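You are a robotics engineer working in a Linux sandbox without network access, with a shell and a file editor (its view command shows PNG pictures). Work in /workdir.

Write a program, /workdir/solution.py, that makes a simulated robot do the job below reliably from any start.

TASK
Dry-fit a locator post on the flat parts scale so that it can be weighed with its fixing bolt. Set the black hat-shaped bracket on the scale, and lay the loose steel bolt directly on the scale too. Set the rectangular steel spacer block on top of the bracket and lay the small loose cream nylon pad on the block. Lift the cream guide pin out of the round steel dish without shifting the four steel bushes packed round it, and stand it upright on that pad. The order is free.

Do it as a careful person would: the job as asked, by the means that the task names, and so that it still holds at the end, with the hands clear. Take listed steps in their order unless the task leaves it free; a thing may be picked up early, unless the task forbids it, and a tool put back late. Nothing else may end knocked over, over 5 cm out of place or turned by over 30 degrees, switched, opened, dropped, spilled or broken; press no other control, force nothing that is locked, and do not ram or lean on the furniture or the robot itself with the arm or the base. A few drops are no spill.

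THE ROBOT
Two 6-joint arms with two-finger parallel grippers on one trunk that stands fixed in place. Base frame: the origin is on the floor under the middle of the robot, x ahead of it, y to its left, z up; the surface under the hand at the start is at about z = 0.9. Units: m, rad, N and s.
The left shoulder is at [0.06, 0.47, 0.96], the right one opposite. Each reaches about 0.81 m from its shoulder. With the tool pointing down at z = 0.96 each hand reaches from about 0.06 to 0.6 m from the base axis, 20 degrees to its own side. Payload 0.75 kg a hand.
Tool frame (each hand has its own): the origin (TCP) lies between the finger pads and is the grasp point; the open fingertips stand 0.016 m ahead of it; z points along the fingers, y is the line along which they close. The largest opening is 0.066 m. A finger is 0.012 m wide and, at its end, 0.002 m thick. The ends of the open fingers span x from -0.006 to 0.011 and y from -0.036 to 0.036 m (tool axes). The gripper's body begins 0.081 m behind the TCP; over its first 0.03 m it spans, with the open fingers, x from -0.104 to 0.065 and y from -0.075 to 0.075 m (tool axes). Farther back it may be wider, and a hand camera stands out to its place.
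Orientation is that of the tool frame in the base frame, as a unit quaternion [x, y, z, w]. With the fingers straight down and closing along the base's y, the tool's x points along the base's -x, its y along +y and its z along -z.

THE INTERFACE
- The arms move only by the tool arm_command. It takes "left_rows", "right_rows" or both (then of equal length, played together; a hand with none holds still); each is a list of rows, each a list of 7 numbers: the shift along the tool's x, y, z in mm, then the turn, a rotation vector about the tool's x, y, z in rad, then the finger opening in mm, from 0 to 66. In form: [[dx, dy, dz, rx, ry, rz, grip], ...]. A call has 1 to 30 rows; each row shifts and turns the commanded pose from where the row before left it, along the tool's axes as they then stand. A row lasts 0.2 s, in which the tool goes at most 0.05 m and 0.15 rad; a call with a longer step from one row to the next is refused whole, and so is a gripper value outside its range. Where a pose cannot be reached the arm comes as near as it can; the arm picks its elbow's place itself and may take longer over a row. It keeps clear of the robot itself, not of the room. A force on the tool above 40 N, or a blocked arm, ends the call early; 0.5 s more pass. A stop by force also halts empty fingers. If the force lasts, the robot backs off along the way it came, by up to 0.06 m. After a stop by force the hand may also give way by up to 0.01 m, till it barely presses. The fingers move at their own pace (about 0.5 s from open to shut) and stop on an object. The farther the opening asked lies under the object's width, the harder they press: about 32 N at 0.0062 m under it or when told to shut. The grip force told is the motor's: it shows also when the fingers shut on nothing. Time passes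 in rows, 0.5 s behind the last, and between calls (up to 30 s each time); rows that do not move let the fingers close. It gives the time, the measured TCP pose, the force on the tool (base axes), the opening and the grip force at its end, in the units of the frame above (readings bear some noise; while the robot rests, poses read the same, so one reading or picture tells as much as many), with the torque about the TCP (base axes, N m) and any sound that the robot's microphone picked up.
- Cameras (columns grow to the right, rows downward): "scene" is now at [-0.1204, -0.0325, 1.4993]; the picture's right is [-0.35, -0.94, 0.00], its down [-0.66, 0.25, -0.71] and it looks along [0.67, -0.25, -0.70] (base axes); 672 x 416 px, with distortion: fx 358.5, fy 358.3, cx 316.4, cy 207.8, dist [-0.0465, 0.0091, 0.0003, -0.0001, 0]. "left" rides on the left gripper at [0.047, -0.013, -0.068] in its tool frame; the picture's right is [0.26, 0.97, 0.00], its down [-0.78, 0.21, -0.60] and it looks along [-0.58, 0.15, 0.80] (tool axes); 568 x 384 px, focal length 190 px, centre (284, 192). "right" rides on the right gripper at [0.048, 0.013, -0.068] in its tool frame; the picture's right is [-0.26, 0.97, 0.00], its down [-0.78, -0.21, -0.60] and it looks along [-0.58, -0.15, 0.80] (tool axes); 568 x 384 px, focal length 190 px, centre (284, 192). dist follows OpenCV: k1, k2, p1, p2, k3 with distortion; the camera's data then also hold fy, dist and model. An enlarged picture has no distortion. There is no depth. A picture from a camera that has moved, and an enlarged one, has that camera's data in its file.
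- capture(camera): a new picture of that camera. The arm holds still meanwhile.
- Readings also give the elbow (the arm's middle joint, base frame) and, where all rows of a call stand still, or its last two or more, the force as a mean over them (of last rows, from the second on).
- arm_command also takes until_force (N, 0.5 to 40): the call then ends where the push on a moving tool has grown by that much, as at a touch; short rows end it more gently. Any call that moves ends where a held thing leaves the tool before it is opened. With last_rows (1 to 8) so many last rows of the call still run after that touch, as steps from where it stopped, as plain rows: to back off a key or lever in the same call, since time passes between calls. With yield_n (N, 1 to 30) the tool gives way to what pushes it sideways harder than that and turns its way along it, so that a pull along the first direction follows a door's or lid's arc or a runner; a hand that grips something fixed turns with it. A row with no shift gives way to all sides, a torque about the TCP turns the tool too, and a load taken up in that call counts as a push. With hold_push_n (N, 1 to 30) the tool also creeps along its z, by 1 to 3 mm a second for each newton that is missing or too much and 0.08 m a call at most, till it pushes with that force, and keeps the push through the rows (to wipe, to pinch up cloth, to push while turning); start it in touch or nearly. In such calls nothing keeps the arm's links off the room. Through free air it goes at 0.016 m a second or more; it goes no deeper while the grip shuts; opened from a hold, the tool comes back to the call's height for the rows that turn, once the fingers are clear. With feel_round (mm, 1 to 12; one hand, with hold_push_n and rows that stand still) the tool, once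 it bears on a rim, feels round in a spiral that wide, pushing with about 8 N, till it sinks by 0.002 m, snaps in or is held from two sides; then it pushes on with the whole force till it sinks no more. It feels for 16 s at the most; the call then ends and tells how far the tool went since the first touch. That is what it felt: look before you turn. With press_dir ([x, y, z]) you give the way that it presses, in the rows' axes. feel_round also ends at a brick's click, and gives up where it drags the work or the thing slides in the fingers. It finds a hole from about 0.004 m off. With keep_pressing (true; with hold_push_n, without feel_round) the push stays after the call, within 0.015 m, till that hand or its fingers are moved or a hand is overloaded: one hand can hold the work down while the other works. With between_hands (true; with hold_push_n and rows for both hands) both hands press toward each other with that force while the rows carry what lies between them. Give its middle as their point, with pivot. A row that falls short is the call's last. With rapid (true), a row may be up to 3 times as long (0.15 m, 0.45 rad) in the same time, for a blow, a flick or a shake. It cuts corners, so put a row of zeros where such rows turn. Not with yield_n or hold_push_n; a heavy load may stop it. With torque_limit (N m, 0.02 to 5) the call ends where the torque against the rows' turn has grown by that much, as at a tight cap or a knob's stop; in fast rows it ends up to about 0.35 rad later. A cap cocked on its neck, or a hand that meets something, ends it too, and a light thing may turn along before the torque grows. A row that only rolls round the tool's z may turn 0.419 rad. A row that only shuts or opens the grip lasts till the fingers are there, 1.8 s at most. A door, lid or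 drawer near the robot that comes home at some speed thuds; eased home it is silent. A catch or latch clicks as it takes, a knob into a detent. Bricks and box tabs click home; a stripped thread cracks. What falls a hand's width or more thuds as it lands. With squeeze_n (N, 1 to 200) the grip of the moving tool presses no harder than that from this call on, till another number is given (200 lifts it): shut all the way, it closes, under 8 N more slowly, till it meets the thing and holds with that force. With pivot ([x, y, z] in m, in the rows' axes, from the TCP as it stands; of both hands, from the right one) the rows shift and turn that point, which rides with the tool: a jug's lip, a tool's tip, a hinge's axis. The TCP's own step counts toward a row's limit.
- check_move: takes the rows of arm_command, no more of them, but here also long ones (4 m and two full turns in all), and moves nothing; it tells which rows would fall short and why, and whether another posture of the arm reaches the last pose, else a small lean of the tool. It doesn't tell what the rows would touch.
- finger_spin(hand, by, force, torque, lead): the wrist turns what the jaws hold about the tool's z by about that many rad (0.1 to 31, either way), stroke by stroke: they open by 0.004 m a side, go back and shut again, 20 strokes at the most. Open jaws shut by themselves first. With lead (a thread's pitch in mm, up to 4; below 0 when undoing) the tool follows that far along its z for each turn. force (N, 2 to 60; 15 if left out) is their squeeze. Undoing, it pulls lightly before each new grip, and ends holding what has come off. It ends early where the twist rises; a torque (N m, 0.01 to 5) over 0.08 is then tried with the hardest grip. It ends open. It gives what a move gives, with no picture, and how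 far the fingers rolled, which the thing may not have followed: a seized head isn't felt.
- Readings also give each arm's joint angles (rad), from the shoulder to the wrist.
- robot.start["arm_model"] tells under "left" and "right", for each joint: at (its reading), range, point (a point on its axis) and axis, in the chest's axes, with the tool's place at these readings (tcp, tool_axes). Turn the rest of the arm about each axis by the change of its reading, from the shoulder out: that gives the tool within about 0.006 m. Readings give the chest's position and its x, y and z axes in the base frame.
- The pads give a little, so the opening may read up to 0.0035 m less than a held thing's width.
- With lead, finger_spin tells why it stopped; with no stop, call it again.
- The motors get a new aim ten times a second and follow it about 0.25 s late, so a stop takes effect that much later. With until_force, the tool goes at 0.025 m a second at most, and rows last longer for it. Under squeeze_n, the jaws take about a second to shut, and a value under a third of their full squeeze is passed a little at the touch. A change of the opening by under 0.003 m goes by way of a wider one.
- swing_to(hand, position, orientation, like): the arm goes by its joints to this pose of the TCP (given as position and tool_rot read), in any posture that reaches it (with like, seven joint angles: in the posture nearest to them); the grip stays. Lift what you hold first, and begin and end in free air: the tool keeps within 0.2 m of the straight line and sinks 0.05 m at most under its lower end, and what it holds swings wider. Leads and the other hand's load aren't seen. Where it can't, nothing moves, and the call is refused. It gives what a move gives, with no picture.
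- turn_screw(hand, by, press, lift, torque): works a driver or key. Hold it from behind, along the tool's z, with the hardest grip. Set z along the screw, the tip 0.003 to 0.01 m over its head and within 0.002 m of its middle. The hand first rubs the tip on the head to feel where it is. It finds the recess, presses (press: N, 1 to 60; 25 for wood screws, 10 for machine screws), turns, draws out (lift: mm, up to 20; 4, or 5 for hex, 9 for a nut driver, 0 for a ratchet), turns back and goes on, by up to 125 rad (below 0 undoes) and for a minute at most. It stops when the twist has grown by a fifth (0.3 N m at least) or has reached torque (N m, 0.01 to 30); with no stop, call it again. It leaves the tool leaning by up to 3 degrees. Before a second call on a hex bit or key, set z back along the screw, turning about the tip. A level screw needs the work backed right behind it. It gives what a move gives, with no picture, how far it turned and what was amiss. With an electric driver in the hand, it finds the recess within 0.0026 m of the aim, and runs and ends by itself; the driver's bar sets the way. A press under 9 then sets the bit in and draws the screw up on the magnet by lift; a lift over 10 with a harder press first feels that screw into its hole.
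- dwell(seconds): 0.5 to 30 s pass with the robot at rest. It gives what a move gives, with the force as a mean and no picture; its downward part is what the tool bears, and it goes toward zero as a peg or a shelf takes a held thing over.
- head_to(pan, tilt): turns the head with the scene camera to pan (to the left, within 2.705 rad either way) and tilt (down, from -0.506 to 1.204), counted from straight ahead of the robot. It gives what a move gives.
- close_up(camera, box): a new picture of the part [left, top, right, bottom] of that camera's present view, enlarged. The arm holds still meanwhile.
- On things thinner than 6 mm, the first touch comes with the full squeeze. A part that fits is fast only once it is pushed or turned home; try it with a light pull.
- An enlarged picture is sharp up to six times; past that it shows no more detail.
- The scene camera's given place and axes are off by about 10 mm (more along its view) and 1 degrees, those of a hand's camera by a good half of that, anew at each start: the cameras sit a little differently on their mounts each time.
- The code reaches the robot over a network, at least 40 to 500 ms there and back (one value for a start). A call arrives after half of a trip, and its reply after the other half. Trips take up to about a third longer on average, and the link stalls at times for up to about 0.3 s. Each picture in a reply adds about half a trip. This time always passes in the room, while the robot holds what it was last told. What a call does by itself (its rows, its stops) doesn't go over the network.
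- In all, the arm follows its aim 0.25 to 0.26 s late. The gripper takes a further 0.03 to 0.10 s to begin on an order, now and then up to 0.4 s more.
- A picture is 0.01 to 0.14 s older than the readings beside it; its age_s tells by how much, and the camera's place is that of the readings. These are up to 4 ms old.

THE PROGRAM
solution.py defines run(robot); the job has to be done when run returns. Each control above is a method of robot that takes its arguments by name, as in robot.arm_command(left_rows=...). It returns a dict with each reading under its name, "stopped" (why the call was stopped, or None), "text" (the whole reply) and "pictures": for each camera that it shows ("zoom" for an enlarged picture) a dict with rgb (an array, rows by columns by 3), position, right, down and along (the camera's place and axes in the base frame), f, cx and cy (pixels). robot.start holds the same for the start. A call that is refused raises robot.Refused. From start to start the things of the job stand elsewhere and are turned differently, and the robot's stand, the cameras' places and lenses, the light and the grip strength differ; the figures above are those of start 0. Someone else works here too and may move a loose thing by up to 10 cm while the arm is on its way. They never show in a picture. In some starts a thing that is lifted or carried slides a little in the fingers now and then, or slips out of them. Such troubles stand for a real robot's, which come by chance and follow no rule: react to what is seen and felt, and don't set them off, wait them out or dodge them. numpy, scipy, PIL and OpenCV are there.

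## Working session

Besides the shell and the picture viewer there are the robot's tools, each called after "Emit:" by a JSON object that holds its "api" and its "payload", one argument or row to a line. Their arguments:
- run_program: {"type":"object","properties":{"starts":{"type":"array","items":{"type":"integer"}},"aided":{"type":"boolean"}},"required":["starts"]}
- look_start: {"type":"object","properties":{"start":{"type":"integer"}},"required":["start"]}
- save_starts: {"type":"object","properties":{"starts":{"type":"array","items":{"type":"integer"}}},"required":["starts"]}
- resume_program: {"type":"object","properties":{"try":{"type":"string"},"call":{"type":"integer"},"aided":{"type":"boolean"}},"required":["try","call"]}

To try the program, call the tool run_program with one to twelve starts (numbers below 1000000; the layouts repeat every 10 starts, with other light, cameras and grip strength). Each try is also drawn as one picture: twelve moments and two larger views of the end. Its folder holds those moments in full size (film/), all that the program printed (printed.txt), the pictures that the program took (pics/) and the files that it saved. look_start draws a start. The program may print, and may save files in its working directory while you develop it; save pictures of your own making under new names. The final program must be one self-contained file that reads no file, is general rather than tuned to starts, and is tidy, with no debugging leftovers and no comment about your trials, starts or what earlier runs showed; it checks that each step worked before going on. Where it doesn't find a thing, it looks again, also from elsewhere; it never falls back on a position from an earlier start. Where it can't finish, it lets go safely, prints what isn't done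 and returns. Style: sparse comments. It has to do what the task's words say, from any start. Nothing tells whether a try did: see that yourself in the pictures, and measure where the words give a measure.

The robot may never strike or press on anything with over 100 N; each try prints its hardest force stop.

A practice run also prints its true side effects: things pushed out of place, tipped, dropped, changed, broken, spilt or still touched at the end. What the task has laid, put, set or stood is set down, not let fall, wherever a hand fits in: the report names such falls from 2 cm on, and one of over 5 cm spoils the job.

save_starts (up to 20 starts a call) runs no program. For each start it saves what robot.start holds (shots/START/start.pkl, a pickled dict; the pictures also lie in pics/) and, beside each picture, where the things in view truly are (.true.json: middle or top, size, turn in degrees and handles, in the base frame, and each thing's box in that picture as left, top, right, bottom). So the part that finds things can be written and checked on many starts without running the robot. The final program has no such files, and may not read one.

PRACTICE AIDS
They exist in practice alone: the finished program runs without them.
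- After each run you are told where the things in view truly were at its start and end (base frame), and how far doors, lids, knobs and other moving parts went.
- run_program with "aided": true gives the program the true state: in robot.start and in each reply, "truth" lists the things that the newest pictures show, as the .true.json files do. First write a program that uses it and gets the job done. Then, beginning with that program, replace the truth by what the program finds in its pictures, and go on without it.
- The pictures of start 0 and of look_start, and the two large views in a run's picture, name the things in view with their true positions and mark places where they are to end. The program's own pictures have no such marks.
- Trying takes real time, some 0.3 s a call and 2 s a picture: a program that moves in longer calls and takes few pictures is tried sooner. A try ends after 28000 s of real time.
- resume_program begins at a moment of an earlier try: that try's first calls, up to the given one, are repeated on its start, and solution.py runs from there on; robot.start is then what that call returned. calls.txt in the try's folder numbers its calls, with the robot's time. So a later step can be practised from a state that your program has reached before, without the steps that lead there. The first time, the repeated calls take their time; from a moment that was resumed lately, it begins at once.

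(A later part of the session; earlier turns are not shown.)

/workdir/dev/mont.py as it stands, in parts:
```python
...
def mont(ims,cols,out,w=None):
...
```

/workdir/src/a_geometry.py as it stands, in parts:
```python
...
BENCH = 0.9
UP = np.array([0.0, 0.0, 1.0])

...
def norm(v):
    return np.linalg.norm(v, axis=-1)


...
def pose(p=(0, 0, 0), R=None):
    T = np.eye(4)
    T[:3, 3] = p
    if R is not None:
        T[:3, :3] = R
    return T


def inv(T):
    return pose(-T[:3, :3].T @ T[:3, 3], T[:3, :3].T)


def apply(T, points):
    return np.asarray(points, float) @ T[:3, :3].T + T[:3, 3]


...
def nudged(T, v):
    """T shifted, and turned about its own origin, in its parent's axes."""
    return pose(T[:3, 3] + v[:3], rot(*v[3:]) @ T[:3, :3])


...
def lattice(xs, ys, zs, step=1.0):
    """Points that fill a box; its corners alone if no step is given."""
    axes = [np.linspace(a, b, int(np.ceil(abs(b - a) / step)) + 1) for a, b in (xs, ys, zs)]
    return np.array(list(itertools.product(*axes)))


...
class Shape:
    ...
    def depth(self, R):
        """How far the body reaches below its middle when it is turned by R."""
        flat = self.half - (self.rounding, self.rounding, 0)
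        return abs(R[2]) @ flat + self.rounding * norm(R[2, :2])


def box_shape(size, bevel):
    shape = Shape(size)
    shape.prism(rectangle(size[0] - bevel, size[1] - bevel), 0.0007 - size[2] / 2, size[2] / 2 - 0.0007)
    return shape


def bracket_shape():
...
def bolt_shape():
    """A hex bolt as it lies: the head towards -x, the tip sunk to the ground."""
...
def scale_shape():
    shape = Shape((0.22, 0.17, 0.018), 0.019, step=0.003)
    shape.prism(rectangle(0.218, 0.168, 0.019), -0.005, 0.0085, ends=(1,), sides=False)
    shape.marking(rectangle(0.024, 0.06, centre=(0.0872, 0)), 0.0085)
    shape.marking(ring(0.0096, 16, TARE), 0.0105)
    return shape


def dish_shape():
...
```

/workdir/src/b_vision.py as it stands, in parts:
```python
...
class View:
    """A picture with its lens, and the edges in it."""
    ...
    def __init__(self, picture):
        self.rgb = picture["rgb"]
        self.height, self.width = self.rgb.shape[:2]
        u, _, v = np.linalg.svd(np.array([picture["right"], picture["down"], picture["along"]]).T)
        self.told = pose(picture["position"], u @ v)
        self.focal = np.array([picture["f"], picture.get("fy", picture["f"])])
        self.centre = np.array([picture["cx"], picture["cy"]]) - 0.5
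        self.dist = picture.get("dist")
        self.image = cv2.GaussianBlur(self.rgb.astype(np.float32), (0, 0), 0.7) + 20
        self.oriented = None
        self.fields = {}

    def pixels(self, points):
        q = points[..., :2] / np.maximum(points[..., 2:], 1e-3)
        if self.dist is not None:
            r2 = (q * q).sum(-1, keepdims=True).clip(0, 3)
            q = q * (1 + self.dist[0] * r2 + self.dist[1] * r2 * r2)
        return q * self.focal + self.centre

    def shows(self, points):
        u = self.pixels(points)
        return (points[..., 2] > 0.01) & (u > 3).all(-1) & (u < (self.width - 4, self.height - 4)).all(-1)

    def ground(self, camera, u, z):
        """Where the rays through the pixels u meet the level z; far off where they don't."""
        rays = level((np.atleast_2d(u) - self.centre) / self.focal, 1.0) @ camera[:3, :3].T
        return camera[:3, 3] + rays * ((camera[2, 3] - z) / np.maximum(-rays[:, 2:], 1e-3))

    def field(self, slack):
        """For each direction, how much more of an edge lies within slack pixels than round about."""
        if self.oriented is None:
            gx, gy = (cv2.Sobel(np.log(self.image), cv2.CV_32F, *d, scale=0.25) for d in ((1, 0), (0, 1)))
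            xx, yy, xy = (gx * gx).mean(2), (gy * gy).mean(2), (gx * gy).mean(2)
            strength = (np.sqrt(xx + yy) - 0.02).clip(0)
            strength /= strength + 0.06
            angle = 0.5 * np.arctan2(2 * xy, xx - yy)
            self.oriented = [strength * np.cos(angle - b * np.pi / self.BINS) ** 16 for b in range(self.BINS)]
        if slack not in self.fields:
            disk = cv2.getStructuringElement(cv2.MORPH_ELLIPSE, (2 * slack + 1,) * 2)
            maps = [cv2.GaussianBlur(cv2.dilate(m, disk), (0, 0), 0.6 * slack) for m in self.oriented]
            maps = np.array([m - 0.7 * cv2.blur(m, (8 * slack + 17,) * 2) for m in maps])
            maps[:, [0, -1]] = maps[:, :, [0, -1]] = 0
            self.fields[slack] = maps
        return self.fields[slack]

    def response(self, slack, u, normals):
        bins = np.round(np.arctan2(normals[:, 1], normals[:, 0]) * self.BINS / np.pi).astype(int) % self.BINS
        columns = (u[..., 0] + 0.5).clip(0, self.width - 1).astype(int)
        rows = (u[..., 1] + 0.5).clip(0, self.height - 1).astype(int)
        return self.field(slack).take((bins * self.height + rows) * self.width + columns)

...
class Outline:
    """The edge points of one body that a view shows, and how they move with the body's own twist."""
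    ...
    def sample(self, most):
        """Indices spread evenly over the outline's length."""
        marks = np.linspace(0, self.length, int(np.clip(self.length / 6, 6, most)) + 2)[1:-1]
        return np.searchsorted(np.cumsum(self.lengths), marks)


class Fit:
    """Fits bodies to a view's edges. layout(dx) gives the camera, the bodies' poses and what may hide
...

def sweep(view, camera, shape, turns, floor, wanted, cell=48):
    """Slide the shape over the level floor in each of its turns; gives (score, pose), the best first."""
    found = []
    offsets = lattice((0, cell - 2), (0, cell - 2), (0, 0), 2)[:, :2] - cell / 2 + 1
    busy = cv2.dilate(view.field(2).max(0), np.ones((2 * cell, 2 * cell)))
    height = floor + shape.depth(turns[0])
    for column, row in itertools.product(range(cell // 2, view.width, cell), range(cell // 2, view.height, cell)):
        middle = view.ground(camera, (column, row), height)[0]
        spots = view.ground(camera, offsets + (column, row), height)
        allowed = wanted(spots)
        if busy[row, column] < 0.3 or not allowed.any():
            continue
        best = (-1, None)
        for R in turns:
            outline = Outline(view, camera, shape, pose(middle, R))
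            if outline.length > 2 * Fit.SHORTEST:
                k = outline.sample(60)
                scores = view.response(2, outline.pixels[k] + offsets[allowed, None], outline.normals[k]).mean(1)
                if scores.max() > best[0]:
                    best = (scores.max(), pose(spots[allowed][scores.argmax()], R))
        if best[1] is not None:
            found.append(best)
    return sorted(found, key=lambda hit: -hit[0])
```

```bash
cd /workdir; cat dev/e5.py; cat dev/mont.py; cat dev/shapes0.py | tail -22; cat dev/fingers.py | tail -20; python3 -c "
import pickle,cv2,numpy as np
L=pickle.load(open('runs/007_start1/log.pkl','rb'))
for n,k,r in L: print(n,k,list(r.get('pictures',{}).keys()))
for t in L[0][2]['truth']: print(t)
z=[r['pictures']['zoom'] for n,k,r in L if n=='close_up']
print([(p['rgb'].shape,p['f']) for p in z])
s=[r['pictures']['scene'] for n,k,r in L if n=='capture'][0]
ims=[s['rgb']]+[p['rgb'] for p in z]
H=max(i.shape[0] for i in ims);W=max(i.shape[1] for i in ims)
ims=[np.pad(i,((0,H-i.shape[0]),(0,W-i.shape[1]),(0,0))) for i in ims]
cv2.imwrite('view/a.png',np.vstack([np.hstack(ims[:2]),np.hstack(ims[2:])])[...,::-1])
"
```

```text
def run(robot):
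    b=Bot(robot)
    b.call('swing_to',hand='right',position=[0.2,-0.5,1.2],orientation=[0,1,0,0])
    b.call('swing_to',hand='left',position=[0.24,0.44,1.2],orientation=[0,1,0,0])
    b.call('head_to',pan=-0.22,tilt=0.76)
    r=b.call('capture',camera='scene'); cam=r['pictures']['scene']
    H,W=cam['rgb'].shape[:2]
    for y in (-0.1,-0.45,0.14):
        w=cam['f']*0.42; hh=w*H/W
        cx,cy=proj(cam,[0.49,y,0.92])[0]
        cx=np.clip(cx,w,W-w); cy=np.clip(cy,hh,H-hh)
        b.call('close_up',camera='scene',box=[int(cx-w),int(cy-hh),int(cx+w),int(cy+hh)])
    b.save()
import sys,cv2,numpy as np
def mont(ims,cols,out,w=None):
    ims=[cv2.imread(i) if isinstance(i,str) else i for i in ims]
    if w: ims=[cv2.resize(i,(w,int(i.shape[0]*w/i.shape[1])),interpolation=cv2.INTER_AREA if w<i.shape[1] else cv2.INTER_CUBIC) for i in ims]
    H=max(i.shape[0] for i in ims);W=max(i.shape[1] for i in ims)
    rows=(len(ims)+cols-1)//cols
    o=np.zeros((H*rows,W*cols,3),np.uint8)
    for k,i in enumerate(ims):
        if i.ndim==2:i=cv2.cvtColor(i,cv2.COLOR_GRAY2BGR)
        o[k//cols*H:k//cols*H+i.shape[0],k%cols*W:k%cols*W+i.shape[1]]=i
    cv2.imwrite(out,o)
if __name__=='__main__':
    mont(sys.argv[3:],int(sys.argv[2]),sys.argv[1])
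    s=Shape(.003); s.prism(rect(g.sa,g.sb,g.sr),.004,g.sh,ends=(1,),sides=False)
    s.mark(rect(g.dl,g.dw,c=(g.dx,g.dy)),g.sh,'disp'); s.mark(ring(g.tr,16,(g.tx,g.ty)),g.sh+.002,'tare'); S['scale']=s.done()
    s=Shape(.002); s.prism(ring(g.pr),-.055,g.ph-.055,ends=(0,)); s.mark(ring(g.ptop,24),.055,'cap'); s.mark(ring(g.phex,12),.055,'hex')
    s.solid(np.vstack([np.c_[ring(r,16),np.full(16,h)] for r,h in((g.pr,g.ph-.055),(g.ptop,.055))])); S['pin']=s.done()
    s=Shape(.002)
    for c in((.038,0),(-.038,0),(0,.038),(0,-.038)):
        s.prism(ring(g.ur,12,c),.014,.044,ends=(1,),sides=False,tag='bush'); s.mark(ring(g.uh,12,c),.044,'hole')
    s.mark(ring(g.rim,96),g.rimz,'rim'); S['dish']=s.done()
    s=Shape(.002); B=rot((0,g.btilt*20,0))@YZ; s.prism(ring(g.hr,6,(0,g.bz)),-g.ba,g.hl-g.ba,B,tag='head'); s.prism(ring(g.shr,24,(0,g.bz)),g.hl-g.ba,g.ba,B,ends=(1,),tag='shank'); S['bolt']=s.done()
    return S
NAMES={'black hat bracket':'bracket','bolt':'bolt','low steel spacer block':'block','spare nylon rest pad':'pad','nylon guide pin':'pin','parts scale':'scale'}
def truths(tr):
    T={}
    for t in tr:
        n=NAMES.get(t['name'])
        if n:
            x,y,z=t['centre']; a=np.radians(t['yaw'])
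            if n=='scale': z=.9; a-=np.pi/2
            if n=='bolt': z=.9085
            T[n]=flat(x,y,z,a)
    if 'pin' in T: T['dish']=flat(T['pin'][0,3],T['pin'][1,3],.9,0)
    return T
        for i in range(4):
            sh.edge(tip[i],tip[i]+(root[i]-tip[i])*(.65 if i==1 else .95),N[i-1],N[i],True,'l%d'%i)
            sh.edge(tip[i],tip[(i+1)%4],N[i],(0,0,1),True,'t')
        sh.hides=lambda eye,P,m=0:np.zeros(len(P),bool)
        S[s]=sh.done()
    return S
def fmodel(S,h,views,x):
    cam=MOUNT[h]@twist(x)
    return [(v,cam,[(S[s],pose((0,s*o/2,0))) for s in(-1,1)]) for v,o in views]
FS={}
for s in(-1,1):
    sh=Shape(1)
    sec=lambda z,a,b,y0,y1:[(x,s*y,z) for x in(a,-b) for y in(y0,y1)]
    sh.solid(np.array(sec(.016,.0048,.0048,0,.0015)+sec(-.044,.0225,.026,.005,.0285)))
    sh.solid(np.array(sec(-.030,.018,.021,.004,.023)+sec(-.042,.027,.026,.005,.032)+sec(-.052,.028,.03,.005,.033)+sec(-.085,.02,.03,.006,.033)))
    FS[s]=sh
def fblock(Ttool,o,m=.001): return [(FS[s],Ttool@pose((0,s*o/2,0)),m) for s in(-1,1)]
def calib(h,views):
    S=fbuild(F); sig=[.0035,.0035,.008]+[.006]*3; m=lambda x:fmodel(S,h,views,x)
    x=rough(m,np.zeros(6),sig); x,C,info=fit2(m,np.zeros(6),x,sig,[4,3,2,2]); return MOUNT[h]@twist(x)
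start {} ['scene', 'right', 'left']
swing_to {'hand': 'right', 'position': [0.2, -0.5, 1.2], 'orientation': [0, 1, 0, 0]} []
swing_to {'hand': 'left', 'position': [0.24, 0.44, 1.2], 'orientation': [0, 1, 0, 0]} []
head_to {'pan': -0.22, 'tilt': 0.76} []
capture {'camera': 'scene'} ['scene']
close_up {'camera': 'scene', 'box': [146, 117, 441, 299]} ['zoom']
close_up {'camera': 'scene', 'box': [281, 96, 575, 278]} ['zoom']
close_up {'camera': 'scene', 'box': [44, 132, 338, 314]} ['zoom']
{'name': 'black hat bracket', 'centre': [0.47, -0.282, 0.911], 'size': [0.09, 0.044, 0.022], 'yaw': -33.0, 'tilt': 0, 'foot_top_z': [0.9, 0.922]}
{'name': 'parts scale pan', 'top': [0.487, 0.0, 0.918], 'size': [0.146, 0.14], 'yaw': 90.0}
{'name': 'bolt', 'centre': [0.383, -0.127, 0.909], 'size': [0.058, 0.02, 0.017], 'yaw': 150.0, 'tilt': 0, 'foot_top_z': [0.9, 0.917]}
{'name': 'low steel spacer block', 'centre': [0.366, -0.19, 0.908], 'size': [0.04, 0.03, 0.016], 'yaw': -129.0, 'tilt': 0, 'foot_top_z': [0.9, 0.916]}
{'name': 'spare nylon rest pad', 'centre': [0.704, -0.167, 0.907], 'size': [0.046, 0.06, 0.014], 'yaw': 166.0, 'tilt': 0, 'foot_top_z': [0.9, 0.914]}
{'name': 'nylon guide pin', 'centre': [0.515, 0.2, 0.969], 'size': [0.036, 0.036, 0.11], 'yaw': 90.0, 'tilt': 0, 'foot_top_z': [0.914, 1.024]}
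{'name': 'steel spacer bush', 'centre': [0.515, 0.238, 0.929], 'size': [0.032, 0.032, 0.03], 'yaw': 90.0, 'tilt': 0, 'foot_top_z': [0.914, 0.944]}
{'name': 'steel spacer bush', 'centre': [0.515, 0.162, 0.929], 'size': [0.032, 0.032, 0.03], 'yaw': 90.0, 'tilt': 0, 'foot_top_z': [0.914, 0.944]}
{'name': 'steel spacer bush', 'centre': [0.477, 0.2, 0.929], 'size': [0.032, 0.032, 0.03], 'yaw': 90.0, 'tilt': 0, 'foot_top_z': [0.914, 0.944]}
{'name': 'steel spacer bush', 'centre': [0.553, 0.2, 0.929], 'size': [0.032, 0.032, 0.03], 'yaw': 90.0, 'tilt': 0, 'foot_top_z': [0.914, 0.944]}
{'name': 'parts scale', 'centre': [0.505, 0.0, 0.909], 'size': [0.17, 0.22, 0.018], 'yaw': 90.0, 'tilt': 0, 'foot_top_z': [0.9, 0.918]}
{'name': 'steel parts dish', 'centre': [0.515, 0.2, 0.921], 'size': [0.15, 0.146, 0.042], 'yaw': 90.0, 'tilt': 0, 'foot_top_z': [0.9, 0.942]}
{'name': 'parts scale tare button', 'centre': [0.591, 0.055, 0.919], 'handles': [[0.591, 0.055, 0.921]], 'moves': 'slides', 'axis': [0.0, 0.0, -1.0], 'now': -0.0, 'shut_open': [0.0, 0.002]}
{'name': 'measuring jug', 'centre': [0.49, -0.53, 0.972], 'size': [0.173, 0.12, 0.145], 'yaw': 120.0, 'tilt': 0, 'foot_top_z': [0.9, 1.045], 'handles': [[0.45, -0.46, 0.98]]}
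[((416, 672, 3), 788.7), ((416, 672, 3), 778.4), ((416, 672, 3), 777.3)]
```

View /workdir/view/a.png

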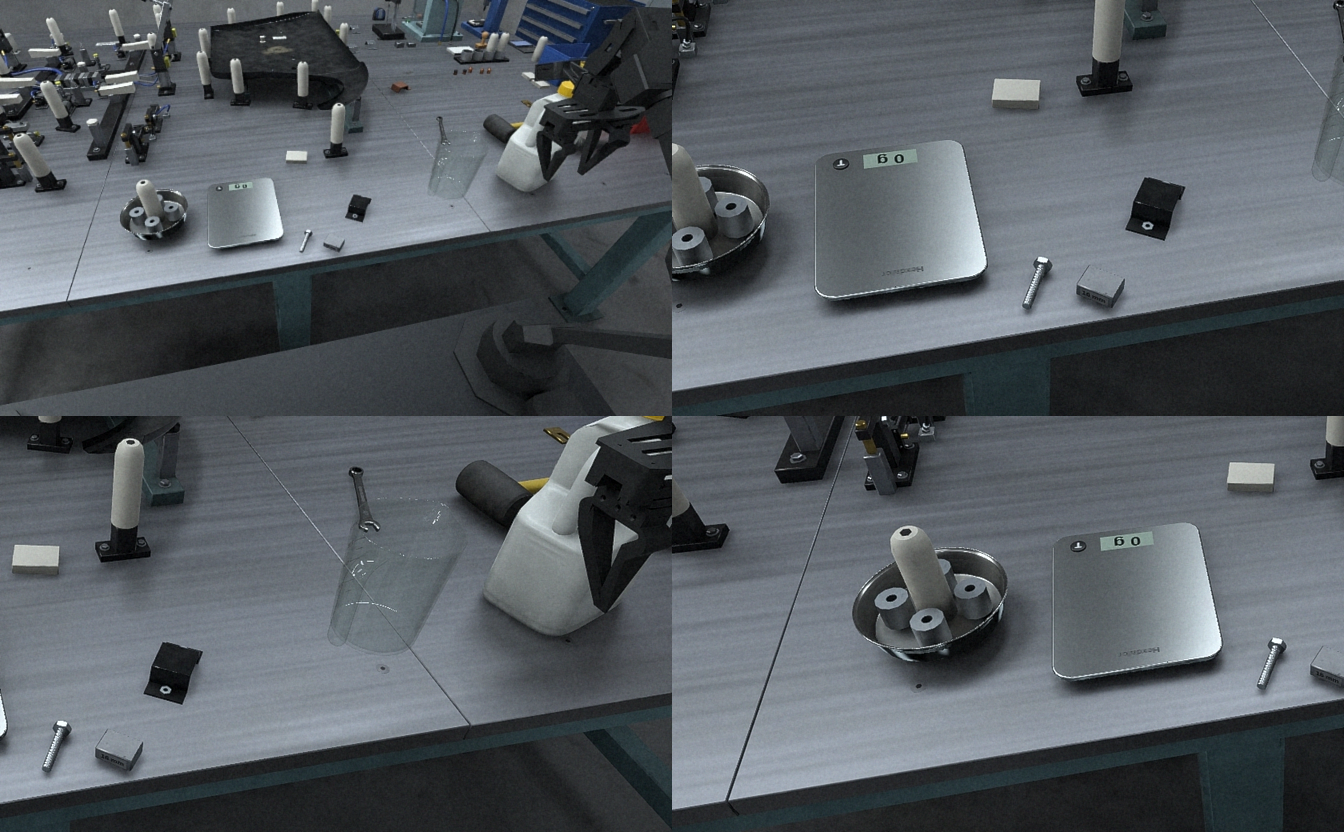

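```bash
cd /workdir; cat > dev/t8.py <<'E'
import pickle,cv2,numpy as np,glob,json,sys
sys.path.insert(0,'dev')
from mont import mont
ims=[]
for s in (0,1,5,6,13,14,17,19):
    L=pickle.load(open(f'runs/007_start{s}/log.pkl','rb'))
    z=[r['pictures']['zoom'] for n,k,r in L if n=='close_up'][1]
    a=np.log(cv2.GaussianBlur(z['rgb'].astype(np.float32),(0,0),3)+10)
    g=a[...,1]-.7*a[...,0]-.3*a[...,2]
    g-=np.median(g)
    ims.append(np.clip(128+g*1500,0,255).astype(np.uint8))
mont(ims,4,'view/a.png',400)
for s in range(10):
    st=json.load(open(glob.glob(f'shots/{s}/pics/*scene*.true.json')[0]))
    st=st if isinstance(st,list) else st.get('things',st)
    print(s,' '.join(f"{t['name'].split()[-1]}{t['centre'][:2]}{t['yaw']:.0f}" for t in st if 'centre' in t and 'yaw' in t and 'bush' not in t['name'] and 'dish' not in t['name'] and 'pin' not in t['name']))
E
python3 dev/t8.py
```

```text
0 bracket[0.371, -0.284]108 bolt[0.34, -0.407]107 block[0.484, -0.18]117 pad[0.584, -0.251]-162 scale[0.458, -0.05]90 jug[0.44, -0.58]120
1 bracket[0.47, -0.282]-33 bolt[0.383, -0.127]150 block[0.366, -0.19]-129 pad[0.704, -0.167]166 scale[0.505, 0.0]90 jug[0.49, -0.53]120
2 bracket[0.453, -0.41]-179 bolt[0.312, -0.256]-89 block[0.396, -0.21]-120 pad[0.534, -0.285]110 jug[0.44, -0.58]120 scale[0.402, -0.05]90
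3 bracket[0.551, -0.357]-1 bolt[0.346, -0.339]-104 block[0.49, -0.253]166 pad[0.611, -0.266]167 jug[0.44, -0.53]120 scale[0.51, -0.115]90
4 bracket[0.545, -0.284]-129 bolt[0.315, -0.381]112 block[0.396, -0.254]-86 pad[0.546, -0.185]-179 scale[0.439, -0.05]90 jug[0.44, -0.58]120
5 bracket[0.556, -0.382]134 bolt[0.386, -0.403]66 block[0.479, -0.289]83 pad[0.565, -0.279]130 jug[0.44, -0.58]120 scale[0.51, -0.099]90
6 bracket[0.485, -0.346]31 bolt[0.396, -0.374]-103 block[0.346, -0.19]-131 pad[0.71, -0.234]-178 jug[0.44, -0.58]120 scale[0.51, -0.091]90
7 bracket[0.469, -0.323]96 bolt[0.372, -0.365]-147 block[0.534, -0.209]10 pad[0.617, -0.204]133 scale[0.441, -0.05]90 jug[0.44, -0.58]120
8 bracket[0.5, -0.203]107 bolt[0.317, -0.327]26 block[0.45, -0.344]-16 pad[0.631, -0.252]-20 scale[0.473, -0.05]90 jug[0.44, -0.58]120
9 bracket[0.534, -0.399]88 bolt[0.306, -0.385]-138 block[0.338, -0.261]-89 pad[0.547, -0.24]-169 jug[0.44, -0.58]120 scale[0.455, -0.05]90
```

View /workdir/view/a.png

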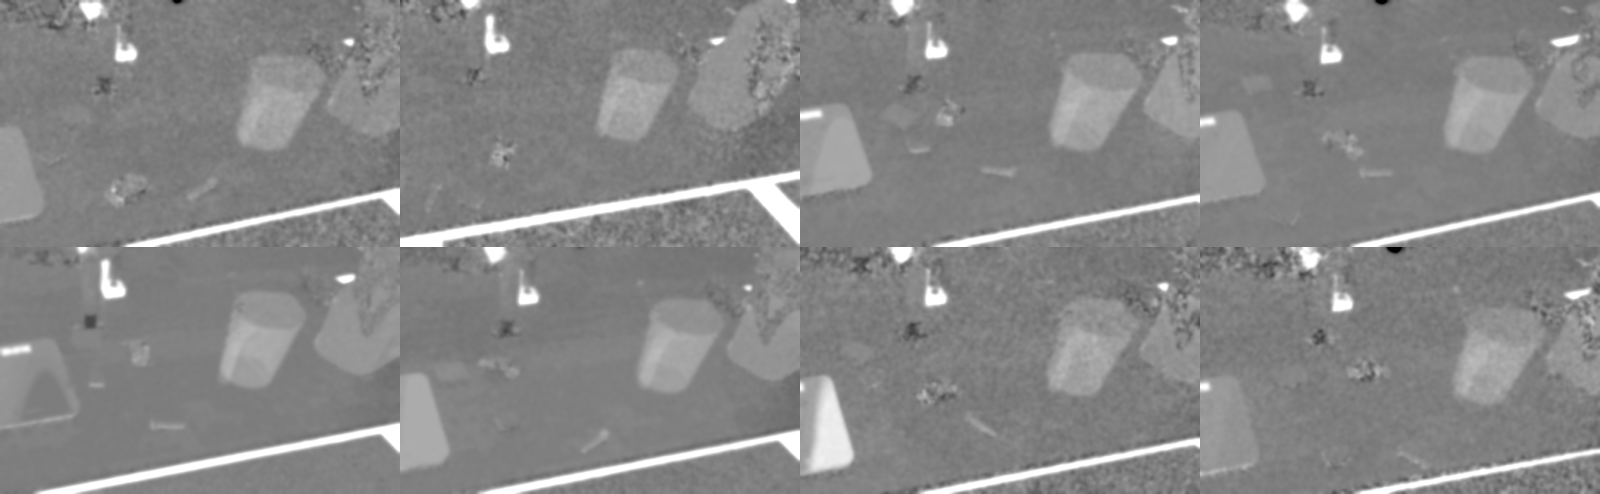

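```bash
cd /workdir; cat > src/c_filter.py <<'E'
# ---------------------------------------------------------------- filter

class Filter:
    """Named vectors and poses with one joint covariance; dx stands for a change of them all."""

    def __init__(self):
        self.values, self.slots, self.P = {}, {}, np.zeros((0, 0))

    def get(self, name, dx=None):
        value = self.values[name]
        if dx is None:
            return value
        return nudged(value, dx[self.slots[name]]) if value.ndim == 2 else value + dx[self.slots[name]]

    def put(self, name, value, sigma):
        if name not in self.slots:
            self.slots[name] = slice(len(self.P), len(self.P) + len(sigma))
            self.P = np.pad(self.P, (0, len(sigma)))
        self.values[name] = np.array(value, float)
        self.fade(name, 0.0, sigma)

    def fade(self, name, keep, sigma):
        slot = self.slots[name]
        self.P[slot] *= keep
        self.P[:, slot] *= keep
        self.P[slot, slot] += np.diag(np.square(sigma))

    def derive(self, name, function, sigma):
        """Replace a pose by function(dx), keeping how it depends on all the rest."""
        if name not in self.slots:
            self.put(name, np.eye(4), np.zeros(6))
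        change = np.eye(len(self.P))
        T = function(0 * change[0])
        moved = np.array([function(step) for step in 1e-6 * change])
        turned = moved[:, :3, :3] @ T[:3, :3].T
        change[self.slots[name]] = np.c_[moved[:, :3, 3] - T[:3, 3], turned[:, (2, 0, 1), (1, 2, 0)]].T / 1e-6
        self.P = change @ self.P @ change.T
        self.values[name] = T
        self.fade(name, 1.0, sigma)

    def root(self):
        variances, axes = np.linalg.eigh(self.P)
        return (axes * np.sqrt(variances.clip(0)))[:, variances > 1e-12]

    def accept(self, dx, P):
        self.values = {name: self.get(name, dx) for name in self.values}
        self.P = P

    def copy(self):
        other = Filter()
        other.values, other.slots, other.P = dict(self.values), dict(self.slots), self.P.copy()
        return other


E
cat > dev/load.py <<'E'
import glob,pickle,sys,cv2,numpy as np
np.set_printoptions(suppress=True,linewidth=190,precision=4)
def source(parts=None):
    return ''.join(open(f).read() for f in sorted(glob.glob('/workdir/src/*.py')) if parts is None or f.split('/')[-1][0] in parts)
def load(g,parts=None):
    open('/tmp/sol_dev.py','w').write(source(parts))
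    exec(compile(source(parts),'/tmp/sol_dev.py','exec'),g)
NAMES={'black hat bracket':'bracket','bolt':'bolt','low steel spacer block':'block','spare nylon rest pad':'pad','nylon guide pin':'pin','parts scale':'scale','measuring jug':'jug','steel parts dish':'dish'}
def draw(view,outlines,k=2,crop=None):
    im=cv2.resize(view.rgb[...,::-1],None,fx=k,fy=k,interpolation=cv2.INTER_CUBIC)
    for o in outlines:
        for u in o.pixels: cv2.circle(im,(int((u[0]+.5)*k),int((u[1]+.5)*k)),1 if k>1 else 0,(0,0,255),-1)
    return im
E
cat > dev/t9.py <<'E'
import sys,time; sys.path.insert(0,'dev')
from load import *
from mont import mont
load(globals(),'abc')
SH=dict(scale=scale_shape(),dish=dish_shape(),bracket=bracket_shape(),bolt=bolt_shape(),block=box_shape((.04,.03,.016),.001),pad=box_shape((.046,.06,.014),.0003))
SYM=dict(scale=1,dish=4,bracket=2,bolt=1,block=2,pad=2)
for s in (0,1,5,6,13,14,17,19):
    L=pickle.load(open(f'runs/007_start{s}/log.pkl','rb'))
    V=[View(r['pictures']['zoom']) for n,k,r in L if n=='close_up']
    tr={NAMES[t['name']]:t for t in L[0][2]['truth'] if t['name'] in NAMES} if 'truth' in L[0][2] else None
    out=[]
    for n,sh in SH.items():
        t0=time.time()
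        turns=[rot(z=a) for a in np.arange(0,2*np.pi/SYM[n],np.radians(10 if n!='scale' else 5))]
        hits=[]
        for v in V:
            hits+=sweep(v,v.told,sh,turns,BENCH,lambda p:(p[:,0]>.2)&(p[:,0]<.85)&(abs(p[:,1])<.7))
        hits.sort(key=lambda h:-h[0])
        if n not in tr: continue
        d=np.array([norm(h[1][:2,3]-tr[n]['centre'][:2]) for h in hits])
        good=np.flatnonzero(d<.04); bad=np.flatnonzero(d>=.04)
        out.append(f"{n} r{good[0] if len(good) else -1} {hits[good[0]][0] if len(good) else 0:.2f}/{hits[bad[0]][0]:.2f} {time.time()-t0:.1f}s")
    print(s,' | '.join(out))
E
python3 dev/t9.py
```

```text
Still running in the background as job /tmp/bash_jobs.1000/c61b760dccdc (pid 1869).
```

```bash
cat /tmp/bash_jobs.1000/c61b760dccdc/stdout /tmp/bash_jobs.1000/c61b760dccdc/stderr; top -bn1 | head -12
```

```text
top - 05:35:32 up  1:04,  0 users,  load average: 1.07, 0.90, 0.58
Tasks: 83 total, 2 running, 81 sleep, 0 d-sleep, 0 stopped, 0 zombie
%Cpu(s): 50.0 us,  0.0 sy,  0.0 ni, 45.5 id,  2.3 wa,  0.0 hi,  2.3 si,  0.0 st 
MiB Mem :   3984.8 total,   3423.8 free,    494.3 used,    284.3 buff/cache     
MiB Swap:      0.0 total,      0.0 free,      0.0 used.   3490.5 avail Mem 

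  PID USER      PR  NI    VIRT    RES    SHR S  %CPU  %MEM     TIME+ COMMAND
 1874 agent     20   0  610052 225160  47660 R  97.4   5.5   9:52.08 python3.13
    1 root      10 -10   62684  11768   9396 S   0.0   0.3   0:11.94 process_a+
    2 root      20   0       0      0      0 S   0.0   0.0   0:00.01 kthreadd
    3 root      20   0       0      0      0 S   0.0   0.0   0:00.00 pool_work+
    4 root       0 -20       0      0      0 I   0.0   0.0   0:00.00 kworker/R+
```

```bash
cd /workdir; kill -- -$(cat /tmp/bash_jobs.1000/c61b760dccdc/pid); sleep 1; cat /tmp/bash_jobs.1000/c61b760dccdc/stdout; sed -i 's/for s in (0,1,5,6,13,14,17,19)/for s in eval(sys.argv[1])/' dev/t9.py; timeout 400 python3 -u -m cProfile -s tottime dev/t9.py "(1,)" | head -22 | cut -c1-220
```

```text
1 scale r0 0.52/0.46 90.8s | dish r0 0.42/0.22 15.1s | bracket r0 0.50/0.31 23.6s | bolt r0 0.51/0.44 29.2s | block r0 0.48/0.47 14.0s | pad r0 0.53/0.45 12.4s
         22390270 function calls (22375636 primitive calls) in 186.332 seconds

   Ordered by: internal time

   ncalls  tottime  percall  cumtime  percall filename:lineno(function)
       18   38.519    2.140  184.933   10.274 sol_dev.py:487(sweep)
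    58383   17.445    0.000   38.549    0.001 sol_dev.py:339(response)
    58383   17.087    0.000   33.769    0.001 sol_dev.py:148(hides)
  1073687   15.605    0.000   15.605    0.000 {method 'reduce' of 'numpy.ufunc' objects}
    58383    9.484    0.000    9.484    0.000 {method 'take' of 'numpy.ndarray' objects}
    58383    8.511    0.000   89.057    0.002 sol_dev.py:366(__init__)
   384672    8.410    0.000    8.410    0.000 _methods.py:98(_clip)
    58383    6.316    0.000   47.057    0.001 sol_dev.py:143(seen_from)
   122975    5.190    0.000    6.522    0.000 _index_tricks_impl.py:344(__getitem__)
   350435    4.433    0.000    4.433    0.000 {method 'astype' of 'numpy.ndarray' objects}
   175149    4.432    0.000    4.432    0.000 sol_dev.py:306(pixels)
   399587    4.404    0.000   10.219    0.000 _linalg.py:2623(norm)
    58395    2.905    0.000    9.085    0.000 numeric.py:1556(cross)
   350474    2.226    0.000    3.155    0.000 numeric.py:1420(normalize_axis_tuple)
   116766    2.148    0.000    2.247    0.000 sol_dev.py:51(apply)
   175563    2.139    0.000    7.832    0.000 sol_dev.py:27(unit)
```

```bash
cd /workdir; python3 - <<'E'
s=open('src/b_vision.py').read()
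s=s[:s.index('def sweep(')]
s+='''def sweep(view, camera, shape, turns, floor, wanted):
    """Slide the shape over the level floor in each of its turns; gives the best (score, pose) pairs."""
    tall = shape.depth(turns[0])
    size = np.clip(norm(shape.half[:2]) / 40, 0.00125, 0.0025)
    plan, shown = view.from_above(camera, floor + tall, size)
    if plan is None:
        return []
    rows, columns = np.mgrid[:plan.height:2, :plan.width:2]
    spots = plan.ground(plan.told, np.c_[columns.ravel(), rows.ravel()], floor + tall)
    allowed = wanted(spots).reshape(rows.shape) & shown[::2, ::2]
    spots = spots.reshape(*rows.shape, 3)
    cell = int(np.clip(0.0007 * plan.focal[0] / tall, 6, 64))
    margin = 2 * cell
    field = np.pad(plan.field(2), ((0, 0), (margin, margin), (margin, margin)))
    windows = np.lib.stride_tricks.sliding_window_view(field, (margin, margin), (1, 2))[..., ::2, ::2]
    scores, best = np.zeros(rows.shape, np.float32), np.zeros(rows.shape, int)
    for i, j in itertools.product(range(0, len(rows), cell), range(0, len(rows[0]), cell)):
        part = np.s_[i:i + cell, j:j + cell]
        if not allowed[part].any():
            continue
        down, right = np.argwhere(allowed[part]).mean(0).astype(int)
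        for n, R in enumerate(turns):
            outline = Outline(plan, plan.told, shape, pose(spots[part][down, right], R))
            if outline.length > 2 * Fit.SHORTEST:
                k = outline.sample(60)
                u, v = (outline.pixels[k].round().astype(int) + margin - (2 * right, 2 * down)).T
                score = windows[plan.bins(outline.normals[k]), v, u].mean(0)[:len(rows) - i, :len(rows[0]) - j]
                best[part][score > scores[part]] = n
                scores[part] = np.maximum(scores[part], score * allowed[part])
    peaks = np.argwhere((scores == cv2.dilate(scores, np.ones((13, 13)))) & (scores > 0.15))
    hits = [(scores[i, j], pose(spots[i, j], turns[best[i, j]])) for i, j in peaks]
    return sorted(hits, key=lambda hit: -hit[0])[:8]


'''
s=s.replace('''    def field(self, slack):''','''    def from_above(self, camera, z, size):
        """The bench as seen from the same place looking straight down, and the part that truly shows."""
        if (z, size) not in self.plans:
            corners = self.ground(camera, lattice((0, self.width), (0, self.height), (0, 0), 1e4)[:, :2], z)[:, :2]
            low, high = np.maximum(corners.min(0), WORKSPACE[0] - 0.15), np.minimum(corners.max(0), WORKSPACE[1] + 0.15)
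            if (high - low < 0.1).any():
                return None, None
            x, y = np.mgrid[high[0]:low[0]:-size, high[1]:low[1]:-size]
            points = apply(inv(camera), np.dstack([x, y, np.full_like(x, z)]))
            rgb = cv2.remap(self.rgb, self.pixels(points).astype(np.float32), None, cv2.INTER_LINEAR,
                            borderMode=cv2.BORDER_REPLICATE)
            cy, cx = (high - camera[:2, 3]) / size + 0.5
            plan = View(dict(rgb=rgb, position=camera[:3, 3], right=(0, -1, 0), down=(-1, 0, 0), along=(0, 0, -1),
                             f=(camera[2, 3] - z) / size, cx=cx, cy=cy))
            self.plans = {(z, size): (plan, self.shows(points))}
        return self.plans[z, size]

    def field(self, slack):''')
s=s.replace("        self.fields = {}\n","        self.fields, self.plans = {}, {}\n")
s=s.replace('''    def response(self, slack, u, normals):
        bins = np.round(np.arctan2(normals[:, 1], normals[:, 0]) * self.BINS / np.pi).astype(int) % self.BINS
''','''    def bins(self, normals):
        return np.round(np.arctan2(normals[:, 1], normals[:, 0]) * self.BINS / np.pi).astype(int) % self.BINS

    def response(self, slack, u, normals):
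''').replace("take((bins * self.height","take((self.bins(normals) * self.height")
open('src/b_vision.py','w').write(s)
s=open('src/a_geometry.py').read()
s=s.replace("UP = np.array","WORKSPACE = np.array([(0.22, -0.7), (0.82, 0.5)])\nUP = np.array")
open('src/a_geometry.py','w').write(s)
E
sed -i 's/(p\[:,0\]>.2)&(p\[:,0\]<.85)&(abs(p\[:,1\])<.7)/((p[:,:2]>WORKSPACE[0])\&(p[:,:2]<WORKSPACE[1])).all(1)/' dev/t9.py
timeout 400 python3 -u -m cProfile -s tottime dev/t9.py "(1,)" | head -22 | cut -c1-220
```

```text
1 scale r0 0.50/0.33 19.1s | dish r0 0.43/0.27 21.6s | bracket r0 0.52/0.32 26.0s | bolt r0 0.51/0.40 18.7s | block r2 0.47/0.50 8.7s | pad r0 0.54/0.47 8.0s
         16048819 function calls (16034184 primitive calls) in 102.907 seconds

   Ordered by: internal time

   ncalls  tottime  percall  cumtime  percall filename:lineno(function)
    39870   13.680    0.000   27.672    0.001 sol_dev.py:149(hides)
   781816   11.657    0.000   11.657    0.000 {method 'reduce' of 'numpy.ufunc' objects}
       18    8.850    0.492  102.205    5.678 sol_dev.py:507(sweep)
       18    7.299    0.406   11.116    0.618 sol_dev.py:340(field)
    39870    5.564    0.000   62.731    0.002 sol_dev.py:386(__init__)
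       18    4.381    0.243    4.383    0.243 _arraypad_impl.py:85(_pad_simple)
   119646    3.774    0.000    3.774    0.000 sol_dev.py:307(pixels)
    79758    3.578    0.000    3.646    0.000 sol_dev.py:52(apply)
    39870    3.257    0.000   35.116    0.001 sol_dev.py:144(seen_from)
    81467    3.253    0.000    4.095    0.000 _index_tricks_impl.py:344(__getitem__)
   294507    3.132    0.000    7.779    0.000 _linalg.py:2623(norm)
   326480    2.393    0.000    2.393    0.000 {built-in method numpy.array}
    39882    1.848    0.000    5.889    0.000 numeric.py:1556(cross)
   228204    1.806    0.000    1.806    0.000 _methods.py:98(_clip)
   239414    1.424    0.000    2.057    0.000 numeric.py:1420(normalize_axis_tuple)
   120024    1.422    0.000    5.112    0.000 sol_dev.py:28(unit)
```

```bash
cd /workdir; sed -i 's/np.clip(0.0007 \* plan.focal\[0\] \/ tall, 6, 64)/np.clip(0.0028 * plan.focal[0] \/ tall, 6, 80)/' src/b_vision.py
timeout 500 python3 -u dev/t9.py "(0,1,5,6,13,14,17,19)" | head -22 | cut -c1-220
```

```text
0 scale r0 0.49/0.29 5.9s | dish r0 0.43/0.26 2.5s | bracket r0 0.53/0.32 8.6s | bolt r0 0.48/0.38 8.7s | block r0 0.46/0.37 5.6s | pad r0 0.52/0.38 6.0s
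1 scale r0 0.50/0.33 5.9s | dish r0 0.42/0.28 2.5s | bracket r0 0.58/0.29 7.4s | bolt r0 0.52/0.40 8.3s | block r2 0.45/0.50 5.2s | pad r0 0.55/0.49 5.8s
5 scale r0 0.56/0.26 5.7s | bracket r0 0.53/0.32 8.3s | bolt r0 0.46/0.38 8.1s | block r0 0.48/0.42 5.1s | pad r0 0.51/0.45 6.4s
6 scale r0 0.60/0.27 5.4s | bracket r0 0.59/0.32 8.0s | bolt r0 0.53/0.42 8.6s | block r0 0.53/0.45 5.5s | pad r0 0.61/0.36 6.7s
13 scale r-1 0.00/0.57 5.8s | dish r0 0.43/0.25 2.4s | bracket r-1 0.00/0.59 7.6s | bolt r0 0.53/0.39 8.0s | block r0 0.54/0.44 5.3s | pad r18 0.30/0.56 6.2s
14 scale r0 0.53/0.29 5.5s | dish r0 0.42/0.24 2.3s | bracket r0 0.52/0.31 7.3s | bolt r0 0.46/0.41 8.5s | block r0 0.44/0.40 5.3s | pad r0 0.56/0.37 4.3s
17 scale r0 0.53/0.30 4.7s | dish r0 0.42/0.24 1.9s | bracket r0 0.46/0.32 6.6s | bolt r0 0.49/0.36 6.2s | block r0 0.52/0.39 3.4s | pad r0 0.55/0.35 3.5s
19 scale r0 0.53/0.29 3.8s | dish r0 0.43/0.26 1.8s | bracket r0 0.51/0.29 5.3s | bolt r0 0.47/0.41 5.3s | block r0 0.47/0.39 3.7s | pad r0 0.54/0.34 6.0s
```

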